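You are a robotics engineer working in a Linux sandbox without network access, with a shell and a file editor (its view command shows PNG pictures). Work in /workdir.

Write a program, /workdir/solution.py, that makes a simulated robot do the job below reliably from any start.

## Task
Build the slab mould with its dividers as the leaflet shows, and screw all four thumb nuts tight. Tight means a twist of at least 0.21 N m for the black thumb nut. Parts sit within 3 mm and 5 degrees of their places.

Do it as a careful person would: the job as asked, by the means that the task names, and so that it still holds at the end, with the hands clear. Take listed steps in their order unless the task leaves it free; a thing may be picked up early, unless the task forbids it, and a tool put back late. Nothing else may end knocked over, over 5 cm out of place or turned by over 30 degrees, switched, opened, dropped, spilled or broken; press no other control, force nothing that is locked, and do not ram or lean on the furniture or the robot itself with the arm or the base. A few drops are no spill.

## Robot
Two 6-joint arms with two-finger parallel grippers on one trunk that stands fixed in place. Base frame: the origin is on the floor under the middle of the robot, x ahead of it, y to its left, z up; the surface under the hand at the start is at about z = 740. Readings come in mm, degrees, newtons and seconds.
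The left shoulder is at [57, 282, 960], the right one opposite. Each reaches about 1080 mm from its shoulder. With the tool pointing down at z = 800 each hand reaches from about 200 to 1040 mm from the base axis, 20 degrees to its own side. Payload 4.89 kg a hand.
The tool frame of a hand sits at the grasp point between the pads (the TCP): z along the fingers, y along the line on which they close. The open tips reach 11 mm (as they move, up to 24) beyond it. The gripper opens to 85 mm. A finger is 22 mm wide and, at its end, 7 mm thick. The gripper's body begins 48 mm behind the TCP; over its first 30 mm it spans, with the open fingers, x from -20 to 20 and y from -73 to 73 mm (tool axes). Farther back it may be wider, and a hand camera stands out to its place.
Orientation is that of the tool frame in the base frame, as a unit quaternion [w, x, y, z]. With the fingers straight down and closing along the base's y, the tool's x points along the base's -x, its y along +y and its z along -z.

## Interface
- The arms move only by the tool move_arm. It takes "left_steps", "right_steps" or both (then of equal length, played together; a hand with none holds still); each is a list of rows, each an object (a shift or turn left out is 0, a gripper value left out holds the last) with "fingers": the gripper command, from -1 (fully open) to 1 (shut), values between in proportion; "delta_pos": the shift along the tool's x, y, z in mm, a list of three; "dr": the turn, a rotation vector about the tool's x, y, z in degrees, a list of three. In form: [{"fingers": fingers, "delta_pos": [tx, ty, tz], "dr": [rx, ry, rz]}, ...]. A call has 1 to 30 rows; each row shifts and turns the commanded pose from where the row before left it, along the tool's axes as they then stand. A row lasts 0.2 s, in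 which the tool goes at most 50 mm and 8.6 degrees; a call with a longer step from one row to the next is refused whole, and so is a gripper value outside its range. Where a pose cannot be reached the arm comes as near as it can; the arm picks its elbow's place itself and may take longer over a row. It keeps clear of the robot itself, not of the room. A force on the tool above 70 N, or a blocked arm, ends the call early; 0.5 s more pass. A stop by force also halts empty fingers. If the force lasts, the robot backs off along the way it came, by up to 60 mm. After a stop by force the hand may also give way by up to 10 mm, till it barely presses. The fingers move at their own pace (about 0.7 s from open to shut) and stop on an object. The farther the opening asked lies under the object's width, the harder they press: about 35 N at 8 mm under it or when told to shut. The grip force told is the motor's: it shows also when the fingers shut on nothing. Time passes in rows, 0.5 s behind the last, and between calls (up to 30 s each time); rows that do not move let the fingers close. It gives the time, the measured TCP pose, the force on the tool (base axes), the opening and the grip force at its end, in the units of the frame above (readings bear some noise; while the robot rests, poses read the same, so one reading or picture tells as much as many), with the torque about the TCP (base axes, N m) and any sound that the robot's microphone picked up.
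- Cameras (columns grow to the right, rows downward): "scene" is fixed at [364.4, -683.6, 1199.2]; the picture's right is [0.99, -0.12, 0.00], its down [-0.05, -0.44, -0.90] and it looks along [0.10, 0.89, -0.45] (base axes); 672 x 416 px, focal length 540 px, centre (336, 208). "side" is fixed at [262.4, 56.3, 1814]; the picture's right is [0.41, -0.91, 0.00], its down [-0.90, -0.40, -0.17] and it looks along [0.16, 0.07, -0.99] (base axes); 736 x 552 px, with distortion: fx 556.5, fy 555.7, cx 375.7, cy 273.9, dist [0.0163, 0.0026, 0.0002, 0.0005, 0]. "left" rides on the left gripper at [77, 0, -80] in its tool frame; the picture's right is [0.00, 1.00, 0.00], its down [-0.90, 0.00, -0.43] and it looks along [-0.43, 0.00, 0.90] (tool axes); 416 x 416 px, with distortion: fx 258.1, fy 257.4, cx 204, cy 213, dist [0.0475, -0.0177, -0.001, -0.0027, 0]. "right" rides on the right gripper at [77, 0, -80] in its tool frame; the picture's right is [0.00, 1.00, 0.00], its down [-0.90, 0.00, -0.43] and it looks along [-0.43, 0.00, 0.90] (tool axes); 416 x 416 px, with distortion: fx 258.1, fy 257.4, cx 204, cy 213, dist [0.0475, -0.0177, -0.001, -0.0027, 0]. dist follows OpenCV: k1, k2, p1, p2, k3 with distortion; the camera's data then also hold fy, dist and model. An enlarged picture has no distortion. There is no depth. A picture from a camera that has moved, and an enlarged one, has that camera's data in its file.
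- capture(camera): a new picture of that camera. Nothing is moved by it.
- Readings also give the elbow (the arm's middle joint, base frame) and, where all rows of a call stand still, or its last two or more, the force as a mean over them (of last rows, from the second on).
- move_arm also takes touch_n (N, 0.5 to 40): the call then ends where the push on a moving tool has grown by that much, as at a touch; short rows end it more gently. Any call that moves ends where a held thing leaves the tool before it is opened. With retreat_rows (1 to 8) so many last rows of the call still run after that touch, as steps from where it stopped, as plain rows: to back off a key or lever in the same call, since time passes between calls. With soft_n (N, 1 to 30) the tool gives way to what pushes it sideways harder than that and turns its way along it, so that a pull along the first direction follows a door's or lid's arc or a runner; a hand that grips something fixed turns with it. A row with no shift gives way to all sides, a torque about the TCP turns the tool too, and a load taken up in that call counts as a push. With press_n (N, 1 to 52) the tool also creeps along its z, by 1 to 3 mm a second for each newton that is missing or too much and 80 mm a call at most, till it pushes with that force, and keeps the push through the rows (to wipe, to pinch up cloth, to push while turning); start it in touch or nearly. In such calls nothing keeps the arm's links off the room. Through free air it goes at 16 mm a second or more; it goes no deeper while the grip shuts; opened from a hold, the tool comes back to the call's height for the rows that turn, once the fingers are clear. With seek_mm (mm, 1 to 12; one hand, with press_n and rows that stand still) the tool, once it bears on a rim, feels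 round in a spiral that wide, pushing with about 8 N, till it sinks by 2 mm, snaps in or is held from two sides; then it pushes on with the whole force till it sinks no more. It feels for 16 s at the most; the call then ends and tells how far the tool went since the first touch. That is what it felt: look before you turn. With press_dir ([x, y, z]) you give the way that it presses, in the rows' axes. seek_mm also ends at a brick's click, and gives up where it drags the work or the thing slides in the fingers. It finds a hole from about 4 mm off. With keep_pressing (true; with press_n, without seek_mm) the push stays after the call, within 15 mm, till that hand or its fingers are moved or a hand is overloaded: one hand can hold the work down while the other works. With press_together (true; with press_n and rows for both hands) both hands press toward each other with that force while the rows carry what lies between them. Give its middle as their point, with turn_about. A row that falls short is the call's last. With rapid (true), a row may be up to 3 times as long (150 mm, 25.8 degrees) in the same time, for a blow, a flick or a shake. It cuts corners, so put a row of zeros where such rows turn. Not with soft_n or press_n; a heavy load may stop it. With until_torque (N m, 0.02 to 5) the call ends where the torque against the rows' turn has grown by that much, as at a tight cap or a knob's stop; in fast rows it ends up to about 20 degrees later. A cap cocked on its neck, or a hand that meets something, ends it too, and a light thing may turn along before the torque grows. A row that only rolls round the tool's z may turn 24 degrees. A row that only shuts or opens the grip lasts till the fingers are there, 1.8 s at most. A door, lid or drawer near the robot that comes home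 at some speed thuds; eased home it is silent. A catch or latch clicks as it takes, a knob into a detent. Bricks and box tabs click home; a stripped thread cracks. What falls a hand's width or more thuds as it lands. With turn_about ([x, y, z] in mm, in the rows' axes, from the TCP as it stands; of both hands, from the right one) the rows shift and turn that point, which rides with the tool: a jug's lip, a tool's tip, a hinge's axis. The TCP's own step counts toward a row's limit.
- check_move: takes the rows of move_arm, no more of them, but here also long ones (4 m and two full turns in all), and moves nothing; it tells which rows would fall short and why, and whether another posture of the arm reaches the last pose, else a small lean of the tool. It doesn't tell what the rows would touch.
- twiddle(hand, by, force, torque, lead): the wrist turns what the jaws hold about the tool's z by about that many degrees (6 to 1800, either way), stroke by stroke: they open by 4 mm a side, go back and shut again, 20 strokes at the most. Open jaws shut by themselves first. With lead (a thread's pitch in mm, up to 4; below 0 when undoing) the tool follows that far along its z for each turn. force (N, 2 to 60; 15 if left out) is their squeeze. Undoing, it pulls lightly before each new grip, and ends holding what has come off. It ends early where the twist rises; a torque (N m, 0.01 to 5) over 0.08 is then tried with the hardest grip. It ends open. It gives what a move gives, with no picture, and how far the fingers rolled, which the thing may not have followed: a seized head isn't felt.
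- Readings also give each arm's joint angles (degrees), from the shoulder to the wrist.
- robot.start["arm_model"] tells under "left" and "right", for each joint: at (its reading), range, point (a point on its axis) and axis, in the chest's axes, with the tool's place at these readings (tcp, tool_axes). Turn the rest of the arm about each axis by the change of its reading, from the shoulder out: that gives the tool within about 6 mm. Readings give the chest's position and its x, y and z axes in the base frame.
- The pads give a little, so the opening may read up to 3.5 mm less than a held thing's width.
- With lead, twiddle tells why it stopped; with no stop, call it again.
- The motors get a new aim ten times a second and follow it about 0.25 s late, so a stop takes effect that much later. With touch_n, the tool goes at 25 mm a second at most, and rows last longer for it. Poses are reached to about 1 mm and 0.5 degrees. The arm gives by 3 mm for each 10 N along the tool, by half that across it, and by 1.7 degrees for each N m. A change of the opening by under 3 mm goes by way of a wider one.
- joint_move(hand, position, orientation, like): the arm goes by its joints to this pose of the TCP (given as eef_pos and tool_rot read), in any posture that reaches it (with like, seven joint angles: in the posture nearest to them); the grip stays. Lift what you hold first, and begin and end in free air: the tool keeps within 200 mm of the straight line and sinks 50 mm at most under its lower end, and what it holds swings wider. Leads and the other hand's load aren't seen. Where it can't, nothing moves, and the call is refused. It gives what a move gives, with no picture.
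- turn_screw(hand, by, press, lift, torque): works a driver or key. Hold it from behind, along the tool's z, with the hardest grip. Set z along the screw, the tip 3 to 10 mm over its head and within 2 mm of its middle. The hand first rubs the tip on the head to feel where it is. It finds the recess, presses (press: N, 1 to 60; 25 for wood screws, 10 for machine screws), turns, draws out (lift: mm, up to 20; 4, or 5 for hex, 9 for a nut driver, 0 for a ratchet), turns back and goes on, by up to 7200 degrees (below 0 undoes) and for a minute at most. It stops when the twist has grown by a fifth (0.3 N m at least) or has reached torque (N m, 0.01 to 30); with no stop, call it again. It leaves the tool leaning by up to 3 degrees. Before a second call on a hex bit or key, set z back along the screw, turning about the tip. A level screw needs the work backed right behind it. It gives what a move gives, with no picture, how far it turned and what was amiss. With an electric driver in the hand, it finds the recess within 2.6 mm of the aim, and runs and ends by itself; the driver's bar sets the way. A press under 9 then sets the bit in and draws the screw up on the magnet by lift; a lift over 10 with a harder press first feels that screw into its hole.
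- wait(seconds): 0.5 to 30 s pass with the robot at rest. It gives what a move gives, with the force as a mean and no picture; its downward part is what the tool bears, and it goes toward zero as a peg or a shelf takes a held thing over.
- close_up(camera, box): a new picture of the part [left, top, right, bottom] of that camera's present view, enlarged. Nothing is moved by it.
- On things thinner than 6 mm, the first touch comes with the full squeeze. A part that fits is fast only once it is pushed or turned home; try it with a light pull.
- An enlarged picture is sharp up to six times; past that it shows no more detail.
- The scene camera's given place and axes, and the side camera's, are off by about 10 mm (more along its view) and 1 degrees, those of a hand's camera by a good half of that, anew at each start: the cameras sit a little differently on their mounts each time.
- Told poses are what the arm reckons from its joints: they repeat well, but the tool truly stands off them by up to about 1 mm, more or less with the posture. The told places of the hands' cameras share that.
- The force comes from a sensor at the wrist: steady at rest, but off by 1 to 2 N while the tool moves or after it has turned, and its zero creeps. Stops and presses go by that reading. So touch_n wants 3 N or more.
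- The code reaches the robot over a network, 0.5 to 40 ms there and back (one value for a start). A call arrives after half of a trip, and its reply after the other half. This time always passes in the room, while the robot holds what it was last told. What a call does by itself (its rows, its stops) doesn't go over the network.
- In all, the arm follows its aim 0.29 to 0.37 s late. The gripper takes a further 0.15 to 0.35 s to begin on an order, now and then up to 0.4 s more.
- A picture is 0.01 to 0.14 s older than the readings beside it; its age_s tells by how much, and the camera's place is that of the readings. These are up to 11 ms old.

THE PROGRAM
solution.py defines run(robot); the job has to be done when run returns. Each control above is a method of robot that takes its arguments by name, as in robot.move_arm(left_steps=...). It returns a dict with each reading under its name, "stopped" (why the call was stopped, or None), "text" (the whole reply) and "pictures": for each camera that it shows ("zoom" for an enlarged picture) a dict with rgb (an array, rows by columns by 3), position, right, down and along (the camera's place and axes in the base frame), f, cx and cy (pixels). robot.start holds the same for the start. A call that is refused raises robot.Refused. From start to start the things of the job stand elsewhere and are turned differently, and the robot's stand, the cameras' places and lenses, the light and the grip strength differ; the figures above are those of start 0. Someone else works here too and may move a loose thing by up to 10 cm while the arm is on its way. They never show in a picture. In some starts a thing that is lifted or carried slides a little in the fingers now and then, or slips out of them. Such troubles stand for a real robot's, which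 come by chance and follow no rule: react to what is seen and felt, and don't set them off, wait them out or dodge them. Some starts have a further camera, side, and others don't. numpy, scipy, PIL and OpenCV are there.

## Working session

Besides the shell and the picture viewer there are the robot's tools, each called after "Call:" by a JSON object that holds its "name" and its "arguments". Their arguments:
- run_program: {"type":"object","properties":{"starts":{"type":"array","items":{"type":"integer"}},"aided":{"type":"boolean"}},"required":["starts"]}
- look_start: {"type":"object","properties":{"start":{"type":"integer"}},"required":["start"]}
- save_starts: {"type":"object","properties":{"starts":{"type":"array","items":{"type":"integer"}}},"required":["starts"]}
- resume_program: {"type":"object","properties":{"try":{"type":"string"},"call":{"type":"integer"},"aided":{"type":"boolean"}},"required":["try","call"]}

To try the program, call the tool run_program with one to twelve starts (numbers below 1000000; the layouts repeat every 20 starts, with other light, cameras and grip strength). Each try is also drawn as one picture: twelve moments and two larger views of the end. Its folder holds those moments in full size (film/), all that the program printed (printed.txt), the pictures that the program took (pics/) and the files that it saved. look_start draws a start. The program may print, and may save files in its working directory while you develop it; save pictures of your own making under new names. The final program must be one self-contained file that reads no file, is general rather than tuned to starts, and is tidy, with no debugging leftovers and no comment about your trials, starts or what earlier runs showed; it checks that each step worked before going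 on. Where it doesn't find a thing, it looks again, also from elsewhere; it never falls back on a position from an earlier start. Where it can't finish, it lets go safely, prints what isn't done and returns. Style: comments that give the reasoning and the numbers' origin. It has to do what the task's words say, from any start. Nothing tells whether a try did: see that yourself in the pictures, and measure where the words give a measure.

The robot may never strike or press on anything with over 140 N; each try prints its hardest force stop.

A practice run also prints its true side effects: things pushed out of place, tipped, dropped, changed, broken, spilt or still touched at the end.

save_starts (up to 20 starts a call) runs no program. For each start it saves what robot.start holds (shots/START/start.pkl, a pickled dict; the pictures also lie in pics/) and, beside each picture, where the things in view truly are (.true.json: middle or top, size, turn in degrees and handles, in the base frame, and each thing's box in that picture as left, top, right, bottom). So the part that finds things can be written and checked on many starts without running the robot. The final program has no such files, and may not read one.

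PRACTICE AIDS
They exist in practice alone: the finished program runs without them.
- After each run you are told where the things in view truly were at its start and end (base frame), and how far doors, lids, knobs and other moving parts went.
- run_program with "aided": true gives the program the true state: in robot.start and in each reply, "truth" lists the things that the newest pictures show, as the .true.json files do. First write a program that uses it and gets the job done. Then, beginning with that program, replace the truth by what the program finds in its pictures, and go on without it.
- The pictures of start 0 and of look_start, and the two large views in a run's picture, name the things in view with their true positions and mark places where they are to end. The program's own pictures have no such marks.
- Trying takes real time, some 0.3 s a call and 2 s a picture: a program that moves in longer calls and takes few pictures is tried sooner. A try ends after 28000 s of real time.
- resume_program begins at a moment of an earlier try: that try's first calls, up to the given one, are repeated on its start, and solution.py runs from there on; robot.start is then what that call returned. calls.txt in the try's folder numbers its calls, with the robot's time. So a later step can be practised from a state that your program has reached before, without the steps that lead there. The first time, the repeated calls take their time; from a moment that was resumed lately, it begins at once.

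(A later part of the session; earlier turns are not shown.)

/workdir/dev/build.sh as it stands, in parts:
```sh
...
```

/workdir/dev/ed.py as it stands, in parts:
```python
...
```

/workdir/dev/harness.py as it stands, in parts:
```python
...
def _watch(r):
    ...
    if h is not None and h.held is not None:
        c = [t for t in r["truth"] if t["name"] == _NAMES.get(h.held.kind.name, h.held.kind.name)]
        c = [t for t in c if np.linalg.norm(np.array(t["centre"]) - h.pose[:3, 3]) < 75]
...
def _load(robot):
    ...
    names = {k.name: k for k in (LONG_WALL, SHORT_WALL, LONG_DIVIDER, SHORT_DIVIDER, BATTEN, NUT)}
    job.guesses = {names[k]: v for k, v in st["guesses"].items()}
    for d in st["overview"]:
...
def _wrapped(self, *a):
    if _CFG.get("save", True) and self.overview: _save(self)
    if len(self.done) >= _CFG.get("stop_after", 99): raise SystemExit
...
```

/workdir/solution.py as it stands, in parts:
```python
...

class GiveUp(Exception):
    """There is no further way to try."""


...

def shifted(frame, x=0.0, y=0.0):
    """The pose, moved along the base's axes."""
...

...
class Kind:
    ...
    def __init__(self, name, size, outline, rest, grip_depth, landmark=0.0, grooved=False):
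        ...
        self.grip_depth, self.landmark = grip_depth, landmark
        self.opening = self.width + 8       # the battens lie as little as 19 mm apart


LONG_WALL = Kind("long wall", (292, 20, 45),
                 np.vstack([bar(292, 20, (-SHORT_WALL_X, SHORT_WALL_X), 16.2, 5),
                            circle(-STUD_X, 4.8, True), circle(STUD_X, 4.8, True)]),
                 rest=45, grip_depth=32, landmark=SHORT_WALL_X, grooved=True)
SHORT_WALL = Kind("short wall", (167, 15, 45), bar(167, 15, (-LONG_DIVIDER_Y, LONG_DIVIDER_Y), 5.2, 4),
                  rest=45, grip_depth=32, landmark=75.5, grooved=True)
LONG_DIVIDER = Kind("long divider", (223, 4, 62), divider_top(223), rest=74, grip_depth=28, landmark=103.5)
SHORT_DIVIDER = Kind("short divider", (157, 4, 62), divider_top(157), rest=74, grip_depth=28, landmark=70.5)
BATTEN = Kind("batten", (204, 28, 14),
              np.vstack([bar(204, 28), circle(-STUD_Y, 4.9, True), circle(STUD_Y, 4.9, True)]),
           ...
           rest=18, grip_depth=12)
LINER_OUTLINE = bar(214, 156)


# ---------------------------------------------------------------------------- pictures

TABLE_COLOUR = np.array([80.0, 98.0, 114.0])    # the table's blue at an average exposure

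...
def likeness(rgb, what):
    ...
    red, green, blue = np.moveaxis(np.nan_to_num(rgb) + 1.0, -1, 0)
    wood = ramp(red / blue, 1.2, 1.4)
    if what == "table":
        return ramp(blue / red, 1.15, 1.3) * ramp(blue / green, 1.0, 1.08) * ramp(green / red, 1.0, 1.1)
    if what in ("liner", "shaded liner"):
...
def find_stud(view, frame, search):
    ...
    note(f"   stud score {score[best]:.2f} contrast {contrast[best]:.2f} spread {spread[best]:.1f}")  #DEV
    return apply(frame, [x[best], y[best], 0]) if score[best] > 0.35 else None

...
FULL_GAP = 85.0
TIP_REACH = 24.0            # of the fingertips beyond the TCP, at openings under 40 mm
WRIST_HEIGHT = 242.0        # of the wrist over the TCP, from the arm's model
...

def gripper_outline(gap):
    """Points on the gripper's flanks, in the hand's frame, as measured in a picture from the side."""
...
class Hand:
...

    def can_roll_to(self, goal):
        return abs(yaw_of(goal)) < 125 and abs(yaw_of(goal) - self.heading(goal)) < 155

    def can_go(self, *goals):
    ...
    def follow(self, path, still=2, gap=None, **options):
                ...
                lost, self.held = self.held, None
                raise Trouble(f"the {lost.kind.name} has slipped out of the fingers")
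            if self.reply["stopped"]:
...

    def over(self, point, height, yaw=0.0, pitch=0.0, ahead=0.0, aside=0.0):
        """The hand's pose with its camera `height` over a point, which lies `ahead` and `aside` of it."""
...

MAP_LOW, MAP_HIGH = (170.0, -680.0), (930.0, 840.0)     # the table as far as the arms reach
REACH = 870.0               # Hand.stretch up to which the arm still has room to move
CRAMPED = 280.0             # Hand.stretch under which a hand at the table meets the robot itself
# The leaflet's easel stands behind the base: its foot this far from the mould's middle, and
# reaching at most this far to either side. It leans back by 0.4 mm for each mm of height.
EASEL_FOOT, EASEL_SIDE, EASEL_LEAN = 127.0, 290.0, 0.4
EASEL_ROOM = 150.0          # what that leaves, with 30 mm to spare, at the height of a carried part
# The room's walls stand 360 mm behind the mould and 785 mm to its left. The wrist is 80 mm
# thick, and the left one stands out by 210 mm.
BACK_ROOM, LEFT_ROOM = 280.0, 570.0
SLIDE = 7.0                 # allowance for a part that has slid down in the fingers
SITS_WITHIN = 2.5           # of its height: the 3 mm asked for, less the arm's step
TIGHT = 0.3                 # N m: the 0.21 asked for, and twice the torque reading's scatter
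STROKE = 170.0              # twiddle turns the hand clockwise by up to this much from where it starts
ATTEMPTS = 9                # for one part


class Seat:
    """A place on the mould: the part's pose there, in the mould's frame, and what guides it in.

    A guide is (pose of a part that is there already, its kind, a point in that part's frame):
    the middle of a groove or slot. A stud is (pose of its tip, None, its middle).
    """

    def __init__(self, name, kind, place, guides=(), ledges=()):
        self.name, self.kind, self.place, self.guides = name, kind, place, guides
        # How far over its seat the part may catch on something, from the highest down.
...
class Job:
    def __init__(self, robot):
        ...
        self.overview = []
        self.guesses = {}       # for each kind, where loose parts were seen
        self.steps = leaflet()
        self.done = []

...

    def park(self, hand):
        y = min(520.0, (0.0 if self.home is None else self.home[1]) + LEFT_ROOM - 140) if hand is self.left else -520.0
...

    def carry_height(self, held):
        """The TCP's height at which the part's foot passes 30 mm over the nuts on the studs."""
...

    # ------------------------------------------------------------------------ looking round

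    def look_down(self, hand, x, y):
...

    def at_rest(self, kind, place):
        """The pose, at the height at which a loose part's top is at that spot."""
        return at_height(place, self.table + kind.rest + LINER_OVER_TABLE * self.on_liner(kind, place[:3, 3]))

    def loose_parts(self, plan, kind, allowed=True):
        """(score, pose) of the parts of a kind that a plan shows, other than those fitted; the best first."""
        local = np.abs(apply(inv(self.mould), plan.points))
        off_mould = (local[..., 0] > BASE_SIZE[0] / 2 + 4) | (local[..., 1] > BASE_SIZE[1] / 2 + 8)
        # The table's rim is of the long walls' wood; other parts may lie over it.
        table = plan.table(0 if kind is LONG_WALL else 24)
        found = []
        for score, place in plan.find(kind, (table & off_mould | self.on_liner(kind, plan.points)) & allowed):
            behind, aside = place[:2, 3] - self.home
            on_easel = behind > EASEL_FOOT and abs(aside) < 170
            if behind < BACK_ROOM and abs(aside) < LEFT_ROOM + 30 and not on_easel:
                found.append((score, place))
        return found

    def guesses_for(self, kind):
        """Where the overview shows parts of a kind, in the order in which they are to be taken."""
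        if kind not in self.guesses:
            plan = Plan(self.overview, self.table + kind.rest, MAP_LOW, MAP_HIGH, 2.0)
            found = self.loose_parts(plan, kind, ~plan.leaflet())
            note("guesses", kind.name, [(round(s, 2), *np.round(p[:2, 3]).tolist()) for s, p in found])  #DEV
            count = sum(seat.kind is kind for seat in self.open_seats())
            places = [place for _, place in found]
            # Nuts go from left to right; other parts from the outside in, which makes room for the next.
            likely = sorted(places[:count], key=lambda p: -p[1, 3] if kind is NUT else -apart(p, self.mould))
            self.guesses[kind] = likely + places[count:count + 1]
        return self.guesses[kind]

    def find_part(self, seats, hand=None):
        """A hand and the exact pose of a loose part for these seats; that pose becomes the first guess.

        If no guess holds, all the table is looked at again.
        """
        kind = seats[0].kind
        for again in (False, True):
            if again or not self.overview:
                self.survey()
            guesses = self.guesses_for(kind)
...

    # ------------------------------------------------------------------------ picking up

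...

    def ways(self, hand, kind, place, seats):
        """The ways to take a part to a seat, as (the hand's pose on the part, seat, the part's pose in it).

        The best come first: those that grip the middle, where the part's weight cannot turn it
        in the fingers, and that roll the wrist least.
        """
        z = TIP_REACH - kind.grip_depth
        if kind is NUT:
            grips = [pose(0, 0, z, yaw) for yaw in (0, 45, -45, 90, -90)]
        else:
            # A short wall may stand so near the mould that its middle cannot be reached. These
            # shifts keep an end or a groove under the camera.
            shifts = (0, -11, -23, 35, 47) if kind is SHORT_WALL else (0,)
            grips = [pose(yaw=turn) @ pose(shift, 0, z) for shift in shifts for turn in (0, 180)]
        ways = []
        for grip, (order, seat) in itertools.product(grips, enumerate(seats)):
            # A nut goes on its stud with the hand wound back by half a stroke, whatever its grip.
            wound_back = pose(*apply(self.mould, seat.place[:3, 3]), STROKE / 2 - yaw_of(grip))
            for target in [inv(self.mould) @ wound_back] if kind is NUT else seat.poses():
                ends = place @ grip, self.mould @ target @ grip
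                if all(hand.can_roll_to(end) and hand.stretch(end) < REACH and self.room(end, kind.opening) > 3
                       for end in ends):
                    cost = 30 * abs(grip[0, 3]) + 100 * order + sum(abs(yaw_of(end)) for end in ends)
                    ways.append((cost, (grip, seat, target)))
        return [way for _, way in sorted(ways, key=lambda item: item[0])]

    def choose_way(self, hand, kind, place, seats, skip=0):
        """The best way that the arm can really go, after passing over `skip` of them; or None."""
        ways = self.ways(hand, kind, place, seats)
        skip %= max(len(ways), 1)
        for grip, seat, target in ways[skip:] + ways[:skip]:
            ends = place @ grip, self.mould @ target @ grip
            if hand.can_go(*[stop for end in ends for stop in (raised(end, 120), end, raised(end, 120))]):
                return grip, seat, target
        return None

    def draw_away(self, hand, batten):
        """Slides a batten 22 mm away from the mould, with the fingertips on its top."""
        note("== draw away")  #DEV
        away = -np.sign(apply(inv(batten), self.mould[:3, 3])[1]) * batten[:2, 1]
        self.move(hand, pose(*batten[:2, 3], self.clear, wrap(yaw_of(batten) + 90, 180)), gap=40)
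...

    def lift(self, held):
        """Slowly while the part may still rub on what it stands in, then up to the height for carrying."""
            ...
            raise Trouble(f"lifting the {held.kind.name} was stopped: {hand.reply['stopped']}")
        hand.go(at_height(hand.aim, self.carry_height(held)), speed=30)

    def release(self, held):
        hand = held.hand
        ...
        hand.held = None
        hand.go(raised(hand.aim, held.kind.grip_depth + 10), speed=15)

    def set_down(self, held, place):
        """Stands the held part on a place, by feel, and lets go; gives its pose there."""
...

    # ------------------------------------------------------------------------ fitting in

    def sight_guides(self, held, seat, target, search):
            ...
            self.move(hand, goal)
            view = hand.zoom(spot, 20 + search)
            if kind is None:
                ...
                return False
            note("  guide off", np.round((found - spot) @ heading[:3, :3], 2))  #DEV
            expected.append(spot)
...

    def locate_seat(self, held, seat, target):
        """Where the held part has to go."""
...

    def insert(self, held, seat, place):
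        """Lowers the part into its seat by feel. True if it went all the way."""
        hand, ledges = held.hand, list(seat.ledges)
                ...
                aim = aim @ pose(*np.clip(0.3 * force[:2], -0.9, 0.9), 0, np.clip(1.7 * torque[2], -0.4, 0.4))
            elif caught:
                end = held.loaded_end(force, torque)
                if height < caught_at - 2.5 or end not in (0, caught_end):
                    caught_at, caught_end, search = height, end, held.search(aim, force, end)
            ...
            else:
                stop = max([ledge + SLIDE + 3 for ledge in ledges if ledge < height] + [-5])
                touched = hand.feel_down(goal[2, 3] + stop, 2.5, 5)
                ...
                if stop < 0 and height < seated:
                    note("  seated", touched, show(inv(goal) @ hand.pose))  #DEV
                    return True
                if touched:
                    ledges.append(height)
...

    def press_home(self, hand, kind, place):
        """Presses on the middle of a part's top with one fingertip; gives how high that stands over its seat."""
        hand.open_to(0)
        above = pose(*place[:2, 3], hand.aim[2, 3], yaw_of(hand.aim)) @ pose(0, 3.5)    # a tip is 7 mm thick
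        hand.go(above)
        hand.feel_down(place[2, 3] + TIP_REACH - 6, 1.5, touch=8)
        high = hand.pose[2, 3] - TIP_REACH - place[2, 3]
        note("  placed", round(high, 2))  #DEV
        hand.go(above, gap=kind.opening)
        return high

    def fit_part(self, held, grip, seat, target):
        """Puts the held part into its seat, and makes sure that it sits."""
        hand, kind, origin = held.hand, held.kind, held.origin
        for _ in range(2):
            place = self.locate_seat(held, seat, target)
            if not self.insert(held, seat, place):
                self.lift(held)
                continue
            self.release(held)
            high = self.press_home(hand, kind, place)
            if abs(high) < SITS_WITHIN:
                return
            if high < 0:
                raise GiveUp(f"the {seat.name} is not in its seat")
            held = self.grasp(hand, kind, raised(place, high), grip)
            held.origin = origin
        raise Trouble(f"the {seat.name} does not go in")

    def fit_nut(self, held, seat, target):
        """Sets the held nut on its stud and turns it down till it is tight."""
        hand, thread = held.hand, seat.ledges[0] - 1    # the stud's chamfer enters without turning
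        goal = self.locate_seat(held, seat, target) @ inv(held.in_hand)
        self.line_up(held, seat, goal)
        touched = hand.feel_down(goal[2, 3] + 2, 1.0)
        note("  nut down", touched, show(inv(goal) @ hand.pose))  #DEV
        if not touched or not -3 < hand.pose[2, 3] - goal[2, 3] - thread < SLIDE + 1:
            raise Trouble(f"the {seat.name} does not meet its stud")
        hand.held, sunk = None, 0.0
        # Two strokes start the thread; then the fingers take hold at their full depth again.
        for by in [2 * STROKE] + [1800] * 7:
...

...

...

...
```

```bash
cd /workdir; cp -r src src_024; python3 - <<'E'
import sys; sys.path.insert(0,'dev')
from ed import *
sub(G,'''class GiveUp(Exception):''','''class Slipped(Trouble):
    """A part has left the fingers, and may lie anywhere."""


class GiveUp(Exception):''')
sub(G,'''def shifted(frame''','''def backed(frame, by):
    """The pose, moved along its own z."""
    return frame @ pose(z=by)


def shifted(frame''')
sub(K,'''        self.opening = self.width + 8       # the battens lie as little as 19 mm apart
''','''        self.opening = self.width + 8       # the battens lie as little as 19 mm apart
        self.upright, self.fallen = self, None

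    def may_fall(self, slots=(), slots_up=True):
        """Adds the shape that the part has when it lies on its side, with its top edge toward +y."""
        outline = bar(self.length, self.height, slots, 5.2, self.height / 2)
        outline[:, [0, 1, 3, 4]] *= 1 if slots_up else -1
        # At that grip depth the gripper's links still pass over a wall that stands beside it.
        self.fallen = Kind("fallen " + self.name, (self.length, self.height, self.width), outline,
                           rest=self.width, grip_depth=9)
        self.fallen.upright = self
''')
sub(K,'''LINER_OUTLINE = bar(214, 156)
''','''LINER_OUTLINE = bar(214, 156)
LONG_WALL.may_fall()
SHORT_WALL.may_fall()
LONG_DIVIDER.may_fall(SHORT_DIVIDER_X)
SHORT_DIVIDER.may_fall((-LONG_DIVIDER_Y, LONG_DIVIDER_Y), slots_up=False)
''')
sub(V,'''    wood = ramp(red / blue, 1.2, 1.4)
''','''    wood = ramp(red / blue, 1.2, 1.4)
    what = what.upright if isinstance(what, Kind) else what
''')
sub(F,'score[best] > 0.35 else None','score[best] > 0.55 else None')
sub(H,'raise Trouble(f"the {lost.kind.name} has slipped','raise Slipped(f"the {lost.kind.name} has slipped')
sub(H,'''def gripper_outline(gap):''','''def tip_reach(gap):
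    """The fingers swing on links: their tips reach 24 mm beyond the TCP when shut, 11 mm when open."""
    return TIP_REACH - 13 * (gap / FULL_GAP) ** 2


def gripper_outline(gap):''')
sub(H,'''TIP_REACH = 24.0            # of the fingertips beyond the TCP, at openings under 40 mm''','''TIP_REACH = 24.0            # of the fingertips beyond the TCP, at small openings''')
sub(H,'''    def can_roll_to(self, goal):
        return abs(yaw_of(goal)) < 125 and abs(yaw_of(goal) - self.heading(goal)) < 155
''','''    def can_roll_to(self, goal):
        return abs(wrap(yaw_of(goal) - self.heading(goal))) < 155
''')
sub(H,'''    def over(self, point, height, yaw=0.0, pitch=0.0, ahead=0.0, aside=0.0):''','''    def over(self, point, height, yaw=0.0, pitch=0.0, ahead=0.0, aside=0.0):''')
sub(D,'''_NAMES.get(h.held.kind.name, h.held.kind.name)''','''_NAMES.get(h.held.kind.upright.name, h.held.kind.upright.name)''')
sub(D,'''    job.guesses = {names''','''    names.update({k.fallen.name: k.fallen for k in list(names.values()) if k.fallen})
    job.guesses = {names''')
sub(D,'''    if _CFG.get("save", True) and self.overview: _save(self)''','''    if _CFG.get("save", True) and self.mould is not None: _save(self)''')

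# ---- f_job
between(J,'MAP_LOW, MAP_HIGH =','class Seat:','''MAP_LOW, MAP_HIGH = (170.0, -680.0), (930.0, 840.0)     # the table as far as the arms reach
REACH = 870.0               # Hand.stretch up to which the arm still has room to move
CRAMPED = 280.0             # Hand.stretch under which a hand at the table meets the robot itself
SHOULDER_ROOM = 380.0       # Hand.stretch under which an arm's shoulder is in the other hand's way
# The leaflet's easel stands behind the base: its foot this far from the mould's middle, and
# reaching at most this far to either side. It leans back by 0.4 mm for each mm of height.
EASEL_FOOT, EASEL_SIDE, EASEL_LEAN = 127.0, 290.0, 0.4
EASEL_ROOM = 150.0          # what that leaves, with 30 mm to spare, at the height of a carried part
MOST_YAW = 125.0            # beyond that the hand's camera stands out toward the easel
# The room's walls stand 360 mm behind the mould and 785 mm to its left. The wrist is 80 mm
# thick, and the left one stands out by 210 mm.
BACK_ROOM, LEFT_ROOM = 280.0, 570.0
# How high over the table a fallen part is looked for: it may lie on the base, the walls, the
# dividers or their rack. Its size in a plan is near enough within 14 mm of the right level.
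FALLEN_LEVELS = (0.0, 20.0, 48.0, 76.0)
GIVERS_SHIFT = 55.0         # from a part's middle; that leaves 15 mm between the two grippers
SLIDE = 7.0                 # allowance for a part that has slid down a little in the fingers
# What the fingertips may read on a part that sits: the 3 mm asked for, less the up to 1.5 mm
# that the arm gives when it presses. Below that the part is missing.
SITS_FROM, SITS_TO = -4.0, 1.5
TIGHT = 0.3                 # N m: the 0.21 asked for, and twice the torque reading's scatter
WOUND_BACK = 85.0           # the hand's yaw on a stud, so that it has room to turn clockwise
ATTEMPTS = 9                # for one part


''')
sub(J,'''        self.guesses = {}       # for each kind, where loose parts were seen
''','''        self.guesses = {}       # for each kind, where loose parts were seen
        self.dropped = False    # whether a part has slipped out since the last one was fitted
''')
between(J,'    def park(self, hand):','    def carry_height','''    def parking(self, hand, upright=False):
        """Out at its own side; or folded upright, which turns the arm's shoulder away from the table."""
        if upright:
            return pose(260, 280 * hand.outward, 1360)
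        y = min(520.0, (0.0 if self.home is None else self.home[1]) + LEFT_ROOM - 140) if hand is self.left else -520.0
        return pose(420, y, 1040, yaw_of(hand.aim) if hand.held else 0)

    def park(self, hand, upright=False):
        hand.travel(self.parking(hand, upright), over=950)

    def use(self, hand, spot=None):
        """Clears the other arm out of this hand's way, also to a spot; calibrates its camera at its first use."""
        other = self.other(hand)
        upright = spot is not None and other.stretch(spot) < SHOULDER_ROOM
        if apart(other.aim, self.parking(other, upright)) > 5:
            if self.active is hand:
                self.park(hand)
            self.park(other, upright)
        self.active = hand
        if hand.liner_height is None:
            self.calibrate(hand)
        self.mould = at_height(self.mould, hand.liner_height)
        return hand

''')
between(J,'    def at_rest(self, kind, place):','    # ------------------------------------------------------------------------ picking up','''    def at_rest(self, kind, place):
        """The pose, at the height at which a loose part's top is at that spot. A fallen one may lie at any."""
        if kind is not kind.upright:
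            return place
        return at_height(place, self.table + kind.rest + LINER_OVER_TABLE * self.on_liner(kind, place[:3, 3]))

    def loose_parts(self, plan, kind, allowed=True):
        """(score, pose) of the parts of a kind that a plan shows, other than those fitted; the best first."""
        # The table's rim is of the long walls' wood; other parts may lie over it.
        mask = plan.table(0 if kind.upright is LONG_WALL else 24)
        if kind is kind.upright:
            local = np.abs(apply(inv(self.mould), plan.points))
            off_mould = (local[..., 0] > BASE_SIZE[0] / 2 + 4) | (local[..., 1] > BASE_SIZE[1] / 2 + 8)
            mask = mask & off_mould | self.on_liner(kind, plan.points)
        found = []
        for score, place in plan.find(kind, mask & allowed):
            behind, aside = place[:2, 3] - self.home
            on_easel = behind > EASEL_FOOT and abs(aside) < 170
            if behind < BACK_ROOM and abs(aside) < LEFT_ROOM + 30 and not on_easel:
                found.append((score, place))
        return found

    def guesses_for(self, kind):
        """Where the overview shows parts of a kind, in the order in which they are to be taken."""
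        if kind in self.guesses:
            return self.guesses[kind]
        if kind is kind.upright:
            plan = Plan(self.overview, self.table + kind.rest, MAP_LOW, MAP_HIGH, 2.0)
            found = self.loose_parts(plan, kind, ~plan.leaflet())
            places = [place for _, place in found]
            count = sum(seat.kind is kind for seat in self.open_seats())
            # Nuts go from left to right; other parts from the outside in, which makes room for the next.
            likely = sorted(places[:count], key=lambda p: -p[1, 3] if kind is NUT else -apart(p, self.mould))
            places = likely + places[count:count + 1]
        else:
            plans = [Plan(self.overview, self.table + kind.rest + z, MAP_LOW, MAP_HIGH, 3.0) for z in FALLEN_LEVELS]
            found = [item for plan in plans for item in self.loose_parts(plan, kind)]
            places = []
            for _, place in sorted(found, key=lambda item: -item[0]):
                if len(places) < 3 and all(apart(place, better) > 60 for better in places):
                    places.append(place)
        note("guesses", kind.name, [(round(s, 2), *np.round(p[:3, 3]).tolist()) for s, p in found])  #DEV
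        self.guesses[kind] = places
        return places

    def find_part(self, seats):
        """A hand, and the shape and exact pose of a loose part for these seats; that pose becomes the first guess.

        If no guess holds, all the table is looked at again, also for parts that have fallen over.
        One that was dropped may lie in the way of others, so it comes first.
        """
        kind = seats[0].kind
        for again in (False, True):
            if again or not self.overview:
                self.survey()
            for shape in filter(None, (kind.fallen, kind) if self.dropped else (kind, kind.fallen if again else None)):
                guesses = self.guesses_for(shape)
                while guesses:
                    hand = self.use(self.choose_hand(guesses[0], seats), guesses[0])
                    if (place := self.inspect(hand, shape, guesses[0])) is not None:
                        guesses[0] = place
                        return hand, shape, place
                    guesses.pop(0)
        raise Trouble(f"no loose {kind.name} is to be seen")

    def viewpoint(self, hand, kind, guess):
        """A pose that the arm can take to see all of a part, at best from straight above; or None."""
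        height = 210 if kind is NUT else 290 if kind is LONG_WALL or kind is not kind.upright else 250
        along, lean = (0, 0) if kind is NUT else (wrap(yaw_of(guess), 180), 18)
        back, across = (along - math.copysign(turn, along) for turn in (180, 90))
        slant = 0.35 * height
        for yaw, pitch, ahead in ((along, lean, 0), (along, 0, slant), (back, lean, 0), (back, 0, slant),
                                  (across, 0, slant)):
            goal = self.within_room(hand.over(guess[:3, 3], height, yaw, pitch, ahead))
            if self.can_take(hand, goal) and hand.can_go(goal):
                return goal
        return None

    def inspect(self, hand, kind, guess):
        """Looks closely at a part. Its exact pose, or None if none is thereabouts."""
        for _ in range(3):
            guess = self.at_rest(kind, guess)
            if (goal := self.viewpoint(hand, kind, guess)) is None:
                return None
            self.move(hand, goal, gap=FULL_GAP)
            views = [hand.look()]
            levels = [guess[2, 3]] if kind is kind.upright else self.table + kind.rest + np.array(FALLEN_LEVELS)
            plans = [Plan(views, z, guess[:2, 3] - 260, guess[:2, 3] + 260, 1.5) for z in levels]
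            found = [(score - apart(place, guess) / 150, place)
                     for plan in plans for score, place in self.loose_parts(plan, kind) if score > 0.35]
            if not found:
                return None
            place = self.at_rest(kind, max(found, key=lambda item: item[0])[1])
            note("inspect", kind.name, show(guess), "->", show(place), [round(s, 2) for s, _ in found])  #DEV
            if apart(place, guess) < 15 and (kind is NUT or abs(wrap(yaw_of(place) - yaw_of(guess), 180)) < 8):
                break
            guess = place
        if kind is NUT:
            views, free = [hand.zoom(place[:3, 3], 25)], SHIFT
        else:
            halves = [[(0, 0, 0), (x * kind.length / 2, 0, 0)] for x in (-1, 1)]
            views, free = [hand.zoom(apply(place, half), kind.width / 2 + 8) for half in halves], LEVEL_AND_HEIGHT
        # Grooves and slots tell which way round a part is. A fallen part's height is known only roughly.
        turns = (0, 180) if kind.grooved or kind is not kind.upright else (0,)
        lifts = (0,) if kind is kind.upright else (-10, 0, 10)
        fits = [Fit(views, place @ pose(0, 0, lift, turn), kind.outline, kind, free, search=5)
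                for turn in turns for lift in lifts]
        note("  fits", *fits)  #DEV
        best = max(fits, key=lambda fit: fit.along + fit.across)
        return self.at_rest(kind, best.pose) if best.sure(0.7) else None

''')
sub(J,'''    # ------------------------------------------------------------------------ looking round
''','''    def can_take(self, hand, goal):
        return hand.stretch(goal) < REACH and abs(yaw_of(goal)) < MOST_YAW and hand.can_roll_to(goal)

    # ------------------------------------------------------------------------ looking round
''')
between(J,'    def ways(self, hand, kind, place, seats):','    def lift(self, held):','''    def ways(self, hand, kind, place, seats):
        """The ways to take a part to a seat, as (the hand's pose on the part, seat, the part's pose in it).

        The best come first: those that grip the middle, where the part's weight cannot turn it
        in the fingers, and that roll the wrist least. A part that is handed over has no place.
        """
        z = TIP_REACH - kind.grip_depth
        if kind is NUT:
            grips = [pose(0, 0, z, yaw) for yaw in (0, 45, -45, 60, -60, 90, -90)]
        else:
            # A short wall may stand so near the mould that its middle cannot be reached. These
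            # shifts keep an end or a groove under the camera.
            shifts = (0, -11, -23, 35, 47) if kind is SHORT_WALL else (0,)
            grips = [pose(yaw=turn) @ pose(shift, 0, z) for shift in shifts for turn in (0, 180)]
        ways = []
        for grip, (order, seat) in itertools.product(grips, enumerate(seats)):
            # A nut goes on its stud with the hand wound back, whatever its grip.
            wound_back = pose(*apply(self.mould, seat.place[:3, 3]), WOUND_BACK - yaw_of(grip))
            for target in [inv(self.mould) @ wound_back] if kind is NUT else seat.poses():
                ends = [end @ grip for end in (place, self.mould @ target) if end is not None]
                if all(self.can_take(hand, end) and self.room(end, kind.opening) > 3 for end in ends):
                    cost = 30 * abs(grip[0, 3]) + 100 * order + sum(abs(yaw_of(end)) for end in ends)
                    ways.append((cost, ends, (grip, seat, target)))
        return [way[1:] for way in sorted(ways, key=lambda way: way[0])]

    def choose_way(self, hand, kind, place, seats, skip=0):
        """The best way that the arm can really go, after passing over `skip` of them; or None."""
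        ways = self.ways(hand, kind, place, seats)
        skip %= max(len(ways), 1)
        return next((way for ends, way in ways[skip:] + ways[:skip] if self.can_dip(hand, *ends)), None)

    def can_dip(self, hand, *goals):
        return hand.can_go(*[stop for goal in goals for stop in (raised(goal, 120), goal, raised(goal, 120))])

    def draw_aside(self, hand, place, by):
        """Slides a part along its own y, with the fingertips on its top."""
        note("== draw aside", by)  #DEV
        self.move(hand, pose(*place[:2, 3], self.clear, wrap(yaw_of(place) + 90, 180)), gap=40)
        hand.feel_down(place[2, 3] + TIP_REACH + 8, 5, touch=8)
        if hand.feel_down(place[2, 3] + TIP_REACH - 8, 1.5) and hand.pose[2, 3] < place[2, 3] + TIP_REACH + 3:
            pressed = raised(hand.aim, -3)      # some 6 N
            hand.follow([pressed] + hand.line(pressed, shifted(pressed, *by * place[:2, 1]), speed=4))
        hand.go(raised(hand.aim, 20))

    def lookout(self, hand, kind, goal):
        """The pose just off a part from which the camera sees its landmark from straight above."""
        return goal @ pose(min(0, -kind.landmark - hand.lens[0]), 0, kind.grip_depth + 12)

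    def come_down(self, hand, kind, goal):
        self.move(hand, at_height(goal, max(self.clear, goal[2, 3])), gap=kind.opening)
        if hand.feel(goal, 5, touch=8):
            raise Trouble(f"the hand met something on its way to the {kind.name}")
        hand.go(goal)

    def pick(self, hand, kind, place, grip):
        """Comes down to a part, makes sure that it is still there, and lifts it."""
        self.come_down(hand, kind, self.lookout(hand, kind, place @ grip))
        fit, _ = Held(hand, kind, place).sight(SHIFT if kind is NUT else LEVEL, 5)
        if not fit.sure() or kind is NUT and apart(fit.pose, place) > 2:
            raise Trouble(f"the {kind.name} is no longer where it was seen")
        # A nut is now seen at a slant, less exactly than before.
        return self.lift(self.grasp(hand, kind, place if kind is NUT else fit.pose, grip))

    def grasp(self, hand, kind, place, grip):
        """Grips the part that is just before the fingers."""
        goal = place @ grip
        above = backed(goal, kind.grip_depth + 12)
        hand.go(above)
        hand.align(above, np.array([[-30, 0, -TIP_REACH], [30, 0, -TIP_REACH]]), 0.5)
        if kind.height < kind.grip_depth:
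            # A sheet that lies flat: the tips feel for what it lies on, and leave room for their swing.
            if hand.feel(goal, 1.5, touch=4):
                hand.go(raised(hand.aim, 2.5))
        elif hand.feel(goal, 4, touch=6):
            raise Trouble(f"the fingers met something on their way to the {kind.name}")
        hand.open_to(0)
        held = Held(hand, kind, place, gripped=True)
        if not held.is_gripped():
            hand.open_to(kind.opening)
            hand.go(above)
            raise Trouble(f"the fingers missed the {kind.name}")
        note("  in hand", show(held.in_hand))  #DEV
        hand.held = held
        return held

''')
sub(J,'''        hand.go(at_height(hand.aim, self.carry_height(held)), speed=30)
''','''        hand.go(at_height(hand.aim, self.carry_height(held)), speed=30)
        return held
''')
sub(J,'hand.go(raised(hand.aim, held.kind.grip_depth + 10), speed=15)\n\n    def set_down','hand.go(backed(hand.aim, held.kind.grip_depth + 10), speed=15)\n\n    def set_down')
between(J,'    # ------------------------------------------------------------------------ fitting in','            view = hand.zoom(spot, 20 + search)','''    # ------------------------------------------------------------------------ fallen parts

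    def bare_share(self, view, kind, place, x, side):
        """How much bare table or liner a view shows where a finger would come down beside a fallen part."""
        along, out = np.meshgrid(x + np.arange(-13, 14), side * (kind.width / 2 + np.arange(3, 18)))
        rgb = view.colours(apply(place, np.stack([along, out, np.full(out.shape, -kind.height)], axis=-1)))
        return float(np.mean(np.maximum(likeness(rgb, "table"), likeness(rgb, "shaded liner")) > 0.5))

    def choose_giver(self, hand, kind, place):
        """A hand and its grip across a fallen part that is under this hand's camera.

        If the fingers have no room beside the part, it is drawn aside instead, and None is given.
        """
        view = hand.look()
        bare = {(end, side): self.bare_share(view, kind, place, end * GIVERS_SHIFT, side)
                for end in (-1, 1) for side in (-1, 1)}
        note("  bare", bare)  #DEV
        on_top = place[2, 3] > self.table + WALL_TOP + 10      # of the mould or the rack
        for giver in (hand, self.other(hand)):
            # The edge that belongs on top has to face the other hand; with a wall either will do.
            for end in (1, -1) if kind.upright.grooved else (-giver.outward,):
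                grip = pose(yaw=90 - 90 * end) @ pose(GIVERS_SHIFT, 0, tip_reach(kind.opening) - kind.grip_depth)
                goal = place @ grip
                if ((on_top or min(bare[end, -1], bare[end, 1]) > 0.9) and giver.stretch(goal) < REACH
                        and giver.can_roll_to(goal) and self.can_dip(self.use(giver, place), goal)):
                    return giver, grip
        left, right = (bare[-1, side] + bare[1, side] for side in (1, -1))
        self.draw_aside(self.use(hand, place), place, math.copysign(25, left - right))
        return None

    def hand_over(self, flat, grip):
        """The other hand takes a part that is held across its height, as it would take it if it stood."""
        giver, taker, kind = flat.hand, self.other(flat.hand), flat.kind.upright
        # The hands lean by 45 degrees, each to its own side, where both arms have room for that.
        self.use(giver)
        self.move(giver, pose(500, np.clip(giver.aim[1, 3], -200, 280), self.table + 210, roll=45 * taker.outward))
        top = pose(0, taker.outward * kind.height / 2, -kind.width / 2, roll=-90 * taker.outward)
        place = giver.pose @ pose(*flat.in_hand[:3, 3]) @ top @ pose(yaw=yaw_of(grip))
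        lookout = self.lookout(taker, kind, place @ grip)
        taker.go(backed(lookout, 80), gap=kind.opening)
        taker.go(lookout, speed=20)
        fit, _ = Held(taker, kind, place).sight(LEVEL, 5)
        # Which way a wall's grooves face is not known here, and its place along them does not matter.
        if fit.across < 0.5 or fit.along < 0.5 and not kind.grooved:
            raise Trouble(f"the {kind.name} is not to be seen in the other hand")
        held = self.grasp(taker, kind, fit.pose, grip)
        held.origin = raised(flat.origin, kind.height - kind.width)
        self.release(flat)
        giver.go(backed(giver.aim, 60))
        self.use(taker)
        return held

    # ------------------------------------------------------------------------ fitting in

    def sight_guides(self, hand, seat, yaw, search):
        """Corrects the mould's pose by a seat's guides, as a hand at the yaw for that seat sees them.

        False if one of them is not within `search` mm of where it should be.
        """
        expected, seen = [], []
        for frame, kind, point in seat.guides:
            frame = self.mould @ frame
            spot = apply(frame, point)
            height = self.clear + hand.lens[2] - spot[2]
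            # As nearly from above as the arm's reach and the easel allow.
            for ahead in np.arange(10, 0.6 * height, 5):
                goal = hand.over(spot, height, yaw, 0, ahead)
                if hand.stretch(goal) < REACH and apart(self.within_room(goal), goal) == 0:
                    break
            self.move(hand, goal, gap=seat.kind.opening)
''')
sub(J,'''            note("  guide off", np.round((found - spot) @ heading[:3, :3], 2))  #DEV''','''            note("  guide off", np.round((found - spot) @ goal[:3, :3], 2))  #DEV''')
between(J,'    def locate_seat(self, held, seat, target):','    def insert(self','''    def locate_seat(self, hand, grip, seat, target):
        """Measures where the seat is, while the hand is still empty and hides nothing of it."""
        if not self.sight_guides(hand, seat, yaw_of(self.mould @ target @ grip), 5.5):
            before = self.mould     # someone may have moved the mould
            self.find_mould(hand)
            moved = apart(before, self.mould) > 15 or abs(wrap(yaw_of(before) - yaw_of(self.mould))) > 5
            note("  refound", moved, show(inv(before) @ self.mould))  #DEV
            self.mould = self.mould if moved else before
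            # If it has not been moved, feeling for the seat will do even without its guides.
            if not self.sight_guides(hand, seat, yaw_of(self.mould @ target @ grip), 15) and moved:
                raise Trouble(f"the seat of the {seat.name} is not to be seen")

    def line_up(self, held, seat, goal):
        """Holds the part exactly over its seat, and takes the load there as zero.

        It is clear of the highest ledge even if it has slid down to the fingertips.
        """
        hand, start = held.hand, raised(goal, seat.ledges[0] + held.kind.grip_depth + 3)
        self.move(hand, start)
        hand.tare()
        hand.align(start, held.feet(), 0.35)
        hand.tare()

''')
sub(J,'''        """Lowers the part into its seat by feel. True if it went all the way."""''','''        """Lowers the part into its seat by feel. True if it seems to have gone all the way."""''')
sub(J,'''            elif caught:
                end = held.loaded_end(force, torque)
''','''            elif caught and height < min(held.kind.grip_depth, seat.ledges[-1] - 3):
                return True     # past all ledges: it must have slid far down in the fingers
            elif caught:
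                end = held.loaded_end(force, torque)
''')
sub(J,'''if ledge < height] + [-5])''','''if ledge < height] + [-8])''')
sub(J,'''show(inv(goal) @ hand.pose))  #DEV
                    return True
''','''show(inv(goal) @ hand.pose))  #DEV
                    return touched
''')
between(J,'    def press_home(self','    def free_hands(self','''    def press_home(self, hand, kind, place):
        """Presses on the middle of a part's top with the shut fingers; gives how high that stands over its seat."""
        hand.open_to(0)
        # Turned across the part, the 22 mm wide tips cannot miss even a sheet's edge.
        yaw = yaw_of(hand.aim)
        above = pose(*place[:2, 3], hand.aim[2, 3], yaw - math.copysign(90, yaw - hand.heading(place)))
        hand.go(above)
        hand.feel_down(place[2, 3] + TIP_REACH - 8, 1.5, touch=8)
        high = hand.pose[2, 3] - TIP_REACH - place[2, 3]
        note("  placed", round(high, 2))  #DEV
        hand.go(above, gap=kind.opening)
        if high < SITS_FROM:
            raise Slipped(f"the {kind.name} is not in its seat")
        return high

    def fit_part(self, held, grip, seat, target):
        """Puts the held part into its seat, and makes sure that it sits."""
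        hand, kind, origin, place = held.hand, held.kind, held.origin, self.mould @ target
        for _ in range(2):
            try:
                if not self.insert(held, seat, place):
                    self.lift(held)
                    continue
                self.release(held)
            except Slipped:     # right over its seat, it may well have dropped in
                if apart(hand.pose @ held.in_hand, place) > 4:
                    raise
            high = self.press_home(hand, kind, place)
            if high < SITS_TO:
                return
            held = self.grasp(hand, kind, raised(place, high), grip)
            held.origin = origin
            self.lift(held)
        raise Trouble(f"the {seat.name} does not go in")

    def fit_nut(self, held, seat, target):
        """Sets the held nut on its stud and turns it down till it is tight."""
        hand, thread = held.hand, seat.ledges[0] - 1    # the stud's chamfer enters without turning
        goal = self.mould @ target @ inv(held.in_hand)
        try:
            self.line_up(held, seat, goal)
            hand.feel_down(goal[2, 3] + 2, 1.0)
        except Slipped:         # right over its stud, it may well have dropped onto it
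            if apart(hand.pose, goal) > 4:
                raise
            high = self.press_home(hand, NUT, self.mould @ target)
            hand.go(at_height(goal, hand.aim[2, 3]), raised(goal, high))
        note("  nut down", show(inv(goal) @ hand.pose))  #DEV
        if not -3 < hand.pose[2, 3] - goal[2, 3] - thread < SLIDE + 1:
            raise Trouble(f"the {seat.name} does not meet its stud")
        hand.held, sunk = None, 0.0
        # Nearly a turn starts the thread; then the fingers take hold at their full depth again.
        for by in [340] + [1800] * 7:
            rolled, tight = hand.twiddle(by, TIGHT)
            sunk += THREAD_PITCH * rolled / 360
            note("  twiddled", rolled, tight, show(inv(goal) @ hand.pose), "gap", hand.gap)  #DEV
            if hand.gap < NUT.width:
                break
            if tight and sunk > thread - 2:
                hand.go(raised(hand.aim, NUT.grip_depth + 10), speed=15)
                return
            hand.go(raised(goal, max(thread - sunk, 0)))
        raise GiveUp(f"the {seat.name} does not run down its thread and come tight")

    # ------------------------------------------------------------------------ the order of work

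    def way_to_liner(self, hand, kind, place):
        """The way to stand a wall on the liner, along the mould. From there either seat is a quarter turn away."""
        way = self.choose_way(hand, kind, place, [Seat("liner", kind, pose(0, 0, kind.height, yaw)) for yaw in (0, 180)])
        if way is None:
            raise Trouble(f"neither hand finds a way to take the {kind.name}")
        return way

    def attempt_standing(self, hand, place, seats, skip):
        """Takes a part that stands as it should. Gives the seat that it filled, or None if it only made it ready."""
        kind, first = seats[0].kind, hand
        way = self.choose_way(hand, kind, place, seats, skip)
        if way is None and self.ways(self.other(hand), kind, place, seats):
            hand = self.use(self.other(hand), place)
            if (seen := self.inspect(hand, kind, place)) is not None:
                place, way = seen, self.choose_way(hand, kind, seen, seats, skip)
        if way is None:
            hand = self.use(first, place)
            if kind.grooved:        # the wrist cannot turn its grooves inward in one go
                note("== flip")  #DEV
                grip, _, target = self.way_to_liner(hand, kind, place)
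                self.guesses[kind][0] = self.set_down(self.pick(hand, kind, place, grip), self.mould @ target)
            elif kind is BATTEN and self.room(raised(place, TIP_REACH - kind.grip_depth), kind.opening) < 5:
                self.draw_aside(hand, place, math.copysign(22, -apply(inv(place), self.mould[:3, 3])[1]))
            else:
                self.guesses[kind].pop(0)
                raise Trouble(f"neither hand finds a way to take the {kind.name}")
            return None
        grip, seat, target = way
        note("==", seat.name, hand.side, "t", hand.reply["time"], "grip", show(grip))  #DEV
        self.locate_seat(hand, grip, seat, target)
        held = self.pick(hand, kind, place, grip)
        if kind is NUT:
            self.fit_nut(held, seat, target)
        else:
            self.fit_part(held, grip, seat, target)
        self.guesses[kind].pop(0)
        return seat

    def attempt_fallen(self, hand, place, seats):
        """Takes a part that lies on its side. A wall is stood on the liner; a divider cannot stand but in its seat."""
        kind = seats[0].kind
        if (choice := self.choose_giver(hand, kind.fallen, place)) is None:
            return None
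        giver, across = choice
        note("== fallen", kind.name, giver.side, show(place), show(across))  #DEV
        taker = self.use(self.other(giver))
        if kind.grooved:
            grip, seat, target = self.way_to_liner(taker, kind, None)
        elif (way := self.choose_way(taker, kind, None, seats)) is not None:
            grip, seat, target = way
            self.locate_seat(taker, grip, seat, target)
        else:
            raise Trouble(f"the {taker.side} hand finds no way to a seat for the {kind.name}")
        self.come_down(self.use(giver, place), kind.fallen, raised(place @ across, 20))
        held = self.hand_over(self.lift(self.grasp(giver, kind.fallen, place, across)), grip)
        self.guesses[kind.fallen].pop(0)
        if kind.grooved:
            self.guesses_for(kind).insert(0, self.set_down(held, self.mould @ target))
            self.dropped = False
            return None
        self.fit_part(held, grip, seat, target)
        return seat

    def attempt(self, seats, number):
        hand, shape, place = self.find_part(seats)
        if shape is not shape.upright:
            return self.attempt_fallen(hand, place, seats)
        # What has failed twice is not tried a third time in the same way.
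        return self.attempt_standing(hand, place, seats, skip=number // 2)

''')
between(J,'    def free_hands(self','    def work(self):','''    def free_hands(self):
        """Raises empty hands clear, and puts back what a hand still holds."""
        for hand in (self.left, self.right):
            if hand.held is None and hand.aim[2, 3] < self.clear - 2:
                hand.go(at_height(hand.aim, self.clear), speed=20)
        for hand in (self.left, self.right):
            if hand.held is not None:
                self.use(hand, hand.held.origin)
                self.set_down(self.lift(hand.held), hand.held.origin)

    def fill(self, seats):
        for number in range(ATTEMPTS):
            try:
                self.free_hands()
                if (seat := self.attempt(seats, number)) is not None:
                    self.done.append(seat)
                    self.dropped = False
                    return
            except (Trouble, self.robot.Refused) as trouble:
                print("Trying again:", trouble)
                note("!! failure:", trouble)  #DEV
                if isinstance(trouble, Slipped):
                    self.dropped, self.overview = True, []
        raise GiveUp(f"no {seats[0].kind.name} went in at {ATTEMPTS} attempts")

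''')
E
dev/build.sh dev/harness.py; python3 -m pyflakes solution.py 2>/dev/null | head; ls runs/024_start22/pics | tail -3; ls runs/024_start22/state*pkl runs/024_start33/state*pkl runs/020_start1/state*pkl | tr '\n' ' '
```

```text
966_zoom.png
968_zoom.json
968_zoom.png
runs/020_start1/state_142.pkl runs/020_start1/state_299.pkl runs/020_start1/state_397.pkl runs/020_start1/state_437.pkl runs/020_start1/state_452.pkl runs/020_start1/state_492.pkl runs/020_start1/state_523.pkl runs/020_start1/state_554.pkl runs/020_start1/state_586.pkl runs/024_start22/state_212.pkl runs/024_start22/state_281.pkl runs/024_start22/state_333.pkl runs/024_start22/state_376.pkl runs/024_start22/state_422.pkl runs/024_start22/state_470.pkl runs/024_start22/state_534.pkl runs/024_start22/state_594.pkl runs/024_start22/state_680.pkl runs/024_start22/state_742.pkl runs/024_start22/state_765.pkl runs/024_start22/state_784.pkl runs/024_start22/state_802.pkl runs/024_start22/state_819.pkl runs/024_start22/state_836.pkl runs/024_start22/state_854.pkl runs/024_start22/state_871.pkl runs/024_start22/state_889.pkl runs/024_start33/state_201.pkl runs/024_start33/state_261.pkl runs/024_start33/state_308.pkl runs/024_start33/state_333.pkl runs/024_start33/state_352.pkl runs/024_start33/state_390.pkl runs/024_start33/state_429.pkl runs/024_start33/state_456.pkl runs/024_start33/state_483.pkl runs/024_start33/state_511.pkl runs/024_start33/state_541.pkl 
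```

```bash
cd /workdir; cat > dev/t_fallen.py <<'E'
import sys,time; sys.path.insert(0,'/workdir/dev')
exec(open('/workdir/dev/off_state.py').read())
def mkjob(path):
    st,views=load_state(path)
    job=Job.__new__(Job); job.__dict__.update(st['rest']); job.overview=views; job.guesses={}; job.steps=leaflet()
    job.done=[s for step in job.steps for s in step if s.name in job.done]
    if getattr(job,'home',None) is None: job.home=job.mould[:2,3]
    return job,st
if __name__=='__main__':
  for path in sys.argv[1:]:
    job,st=mkjob('/workdir/runs/'+path); print('##',path,len(job.done))
    for k in (LONG_WALL,SHORT_WALL,LONG_DIVIDER,SHORT_DIVIDER):
        t=time.time(); g=job.guesses_for(k.fallen); print('   ',[np.round(p[:3,3]).tolist() for p in g],round(time.time()-t,1))
E
for p in 024_start22/state_742.pkl 024_start33/state_390.pkl 020_start1/state_492.pkl 024_start20/$(ls runs/024_start20 | grep pkl | sort -t_ -k2 -n | head -1); do python3 dev/t_fallen.py $p > /tmp/o_$(echo $p | tr '/' '_').txt 2>&1 & done; wait; cat /tmp/o_0*.txt | cut -c1-400; nproc
```

```text
## 020_start1/state_492.pkl 3
guesses fallen long wall [(0.66, 710.0, 124.0, 760.0), (0.31, 521.0, 115.0, 760.0), (0.27, 611.0, 250.0, 760.0), (0.65, 704.0, 124.0, 780.0), (0.62, 518.0, 115.0, 780.0), (0.31, 596.0, 247.0, 780.0), (0.84, 518.0, 115.0, 808.0), (0.62, 701.0, 124.0, 808.0), (0.3, 590.0, 247.0, 808.0), (0.58, 698.0, 124.0, 836.0), (0.39, 497.0, 112.0, 836.0), (0.37, 539.0, 94.0, 836.0), (0.28, 587.0, 247.0, 836.0)]
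    [[518.0, 115.0, 808.0], [710.0, 124.0, 760.0], [596.0, 247.0, 780.0]] 16.4
guesses fallen short wall [(0.85, 572.0, 337.0, 755.0), (0.5, 641.0, -2.0, 755.0), (0.38, 419.0, 217.0, 755.0), (0.3, 365.0, 205.0, 755.0), (0.85, 569.0, 334.0, 775.0), (0.51, 638.0, -5.0, 775.0), (0.39, 419.0, 226.0, 775.0), (0.31, 368.0, 208.0, 775.0), (0.7, 566.0, 328.0, 803.0), (0.57, 626.0, -8.0, 803.0), (0.45, 419.0, 235.0, 803.0), (0.31, 368.0, 226.0, 803.0), (0.61, 632.0, -8.0, 831.0), (0.
    [[572.0, 337.0, 755.0], [632.0, -8.0, 831.0], [419.0, 235.0, 803.0]] 23.6
guesses fallen long divider [(0.41, 848.0, -110.0, 744.0), (0.38, 884.0, -65.0, 744.0), (0.48, 848.0, -59.0, 764.0), (0.56, 842.0, -107.0, 792.0), (0.58, 836.0, -101.0, 820.0)]
    [[836.0, -101.0, 820.0]] 23.7
guesses fallen short divider [(0.31, 512.0, -125.0, 792.0), (0.28, 524.0, -191.0, 792.0), (0.29, 512.0, -116.0, 820.0)]
    [[512.0, -125.0, 792.0], [524.0, -191.0, 792.0]] 8.7
## 024_start20/state_208.pkl 1
guesses fallen long wall [(0.73, 440.0, 166.0, 760.0), (0.71, 434.0, 463.0, 760.0), (0.68, 557.0, 571.0, 760.0), (0.65, 614.0, 160.0, 760.0), (0.33, 527.0, 292.0, 760.0), (0.32, 524.0, 37.0, 760.0), (0.71, 437.0, 169.0, 780.0), (0.69, 440.0, 469.0, 780.0), (0.66, 554.0, 571.0, 780.0), (0.62, 614.0, 163.0, 780.0), (0.36, 527.0, 289.0, 780.0), (0.34, 524.0, 37.0, 780.0), (0.66, 434.0, 166.0, 808.0),
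    [[440.0, 166.0, 760.0], [434.0, 463.0, 760.0], [557.0, 571.0, 760.0]] 15.0
guesses fallen short wall [(0.55, 440.0, 418.0, 755.0), (0.52, 479.0, 355.0, 755.0), (0.43, 356.0, 214.0, 755.0), (0.42, 617.0, 235.0, 755.0), (0.31, 545.0, 292.0, 755.0), (0.25, 296.0, 235.0, 755.0), (0.51, 443.0, 406.0, 775.0), (0.5, 482.0, 352.0, 775.0), (0.4, 359.0, 208.0, 775.0), (0.38, 617.0, 238.0, 775.0), (0.35, 512.0, 295.0, 775.0), (0.34, 305.0, 253.0, 775.0), (0.47, 431.0, 397.0, 803.0)
    [[440.0, 418.0, 755.0], [479.0, 355.0, 755.0], [356.0, 214.0, 755.0]] 21.4
guesses fallen long divider []
    [] 25.3
guesses fallen short divider [(0.26, 470.0, -95.0, 744.0), (0.32, 470.0, -119.0, 764.0), (0.33, 476.0, -116.0, 792.0), (0.33, 482.0, -77.0, 820.0)]
    [[482.0, -77.0, 820.0]] 8.5
## 024_start22/state_742.pkl 9
guesses fallen long wall [(0.75, 545.0, 103.0, 761.0), (0.73, 689.0, 394.0, 761.0), (0.61, 704.0, 523.0, 761.0), (0.56, 722.0, 76.0, 761.0), (0.33, 650.0, 217.0, 761.0), (0.26, 608.0, -35.0, 761.0), (0.73, 698.0, 403.0, 781.0), (0.67, 545.0, 103.0, 781.0), (0.66, 710.0, 517.0, 781.0), (0.54, 719.0, 76.0, 781.0), (0.26, 605.0, -35.0, 781.0), (0.64, 689.0, 406.0, 809.0), (0.62, 563.0, 100.0, 809.0),
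    [[545.0, 103.0, 761.0], [689.0, 394.0, 761.0], [710.0, 517.0, 781.0]] 17.9
guesses fallen short wall [(0.67, 467.0, 448.0, 756.0), (0.5, 614.0, 307.0, 756.0), (0.47, 707.0, 1.0, 756.0), (0.4, 470.0, 217.0, 756.0), (0.34, 410.0, 220.0, 756.0), (0.66, 464.0, 451.0, 776.0), (0.47, 617.0, 304.0, 776.0), (0.45, 704.0, 1.0, 776.0), (0.41, 467.0, 205.0, 776.0), (0.36, 410.0, 229.0, 776.0), (0.28, 620.0, -38.0, 776.0), (0.55, 458.0, 454.0, 804.0), (0.44, 461.0, 202.0, 804.0), (0
    [[467.0, 448.0, 756.0], [614.0, 307.0, 756.0], [707.0, 1.0, 756.0]] 24.0
guesses fallen long divider []
    [] 20.4
guesses fallen short divider [(0.28, 665.0, -143.0, 793.0), (0.32, 665.0, -137.0, 821.0), (0.28, 656.0, -209.0, 821.0)]
    [[665.0, -137.0, 821.0], [656.0, -209.0, 821.0]] 7.6
## 024_start33/state_390.pkl 3
guesses fallen long wall [(0.71, 434.0, 100.0, 761.0), (0.69, 608.0, 94.0, 761.0), (0.27, 518.0, -32.0, 761.0), (0.69, 431.0, 97.0, 781.0), (0.68, 611.0, 97.0, 781.0), (0.26, 521.0, -32.0, 781.0), (0.67, 431.0, 97.0, 809.0), (0.63, 611.0, 94.0, 809.0), (0.26, 521.0, -32.0, 809.0), (0.6, 428.0, 97.0, 837.0), (0.59, 617.0, 94.0, 837.0)]
    [[434.0, 100.0, 761.0], [608.0, 94.0, 761.0], [518.0, -32.0, 761.0]] 14.6
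guesses fallen short wall [(0.8, 503.0, 97.0, 756.0), (0.34, 362.0, 136.0, 756.0), (0.75, 503.0, 100.0, 776.0), (0.35, 356.0, 97.0, 776.0), (0.67, 527.0, 223.0, 804.0), (0.47, 488.0, 88.0, 804.0), (0.32, 365.0, 136.0, 804.0), (0.68, 524.0, 226.0, 832.0), (0.5, 530.0, 88.0, 832.0), (0.3, 359.0, 82.0, 832.0), (0.29, 482.0, 163.0, 832.0)]
    [[503.0, 97.0, 756.0], [524.0, 226.0, 832.0], [356.0, 97.0, 776.0]] 19.9
guesses fallen long divider [(0.42, 806.0, 322.0, 793.0)]
    [[806.0, 322.0, 793.0]] 26.1
guesses fallen short divider [(0.35, 518.0, -185.0, 793.0), (0.26, 512.0, -149.0, 821.0)]
    [[518.0, -185.0, 793.0]] 6.5
2
```

```bash
cd /workdir; cat > /tmp/v1.py <<'E'
exec(open('/workdir/dev/t_fallen.py').read().split("if __name__")[0])
ims=[]
for path,k,c in (('024_start22/state_742.pkl',SHORT_DIVIDER,(637,220)),('024_start33/state_390.pkl',SHORT_WALL,(502,150)),('020_start1/state_492.pkl',SHORT_WALL,(570,300))):
    job,st=mkjob('/workdir/runs/'+path)
    p=Plan(job.overview,job.table+k.width,np.array(c)-240,np.array(c)+240,1.0)
    l=(p.likeness(k)*255).clip(0,255).astype(np.uint8)
    ims.append(np.vstack([img(p),np.repeat(np.rot90(l)[:,::-1,None],3,2)]))
Image.fromarray(np.hstack(ims)).save('/workdir/view/a.png')
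E
python3 /tmp/v1.py
```

```text
(no output)
```

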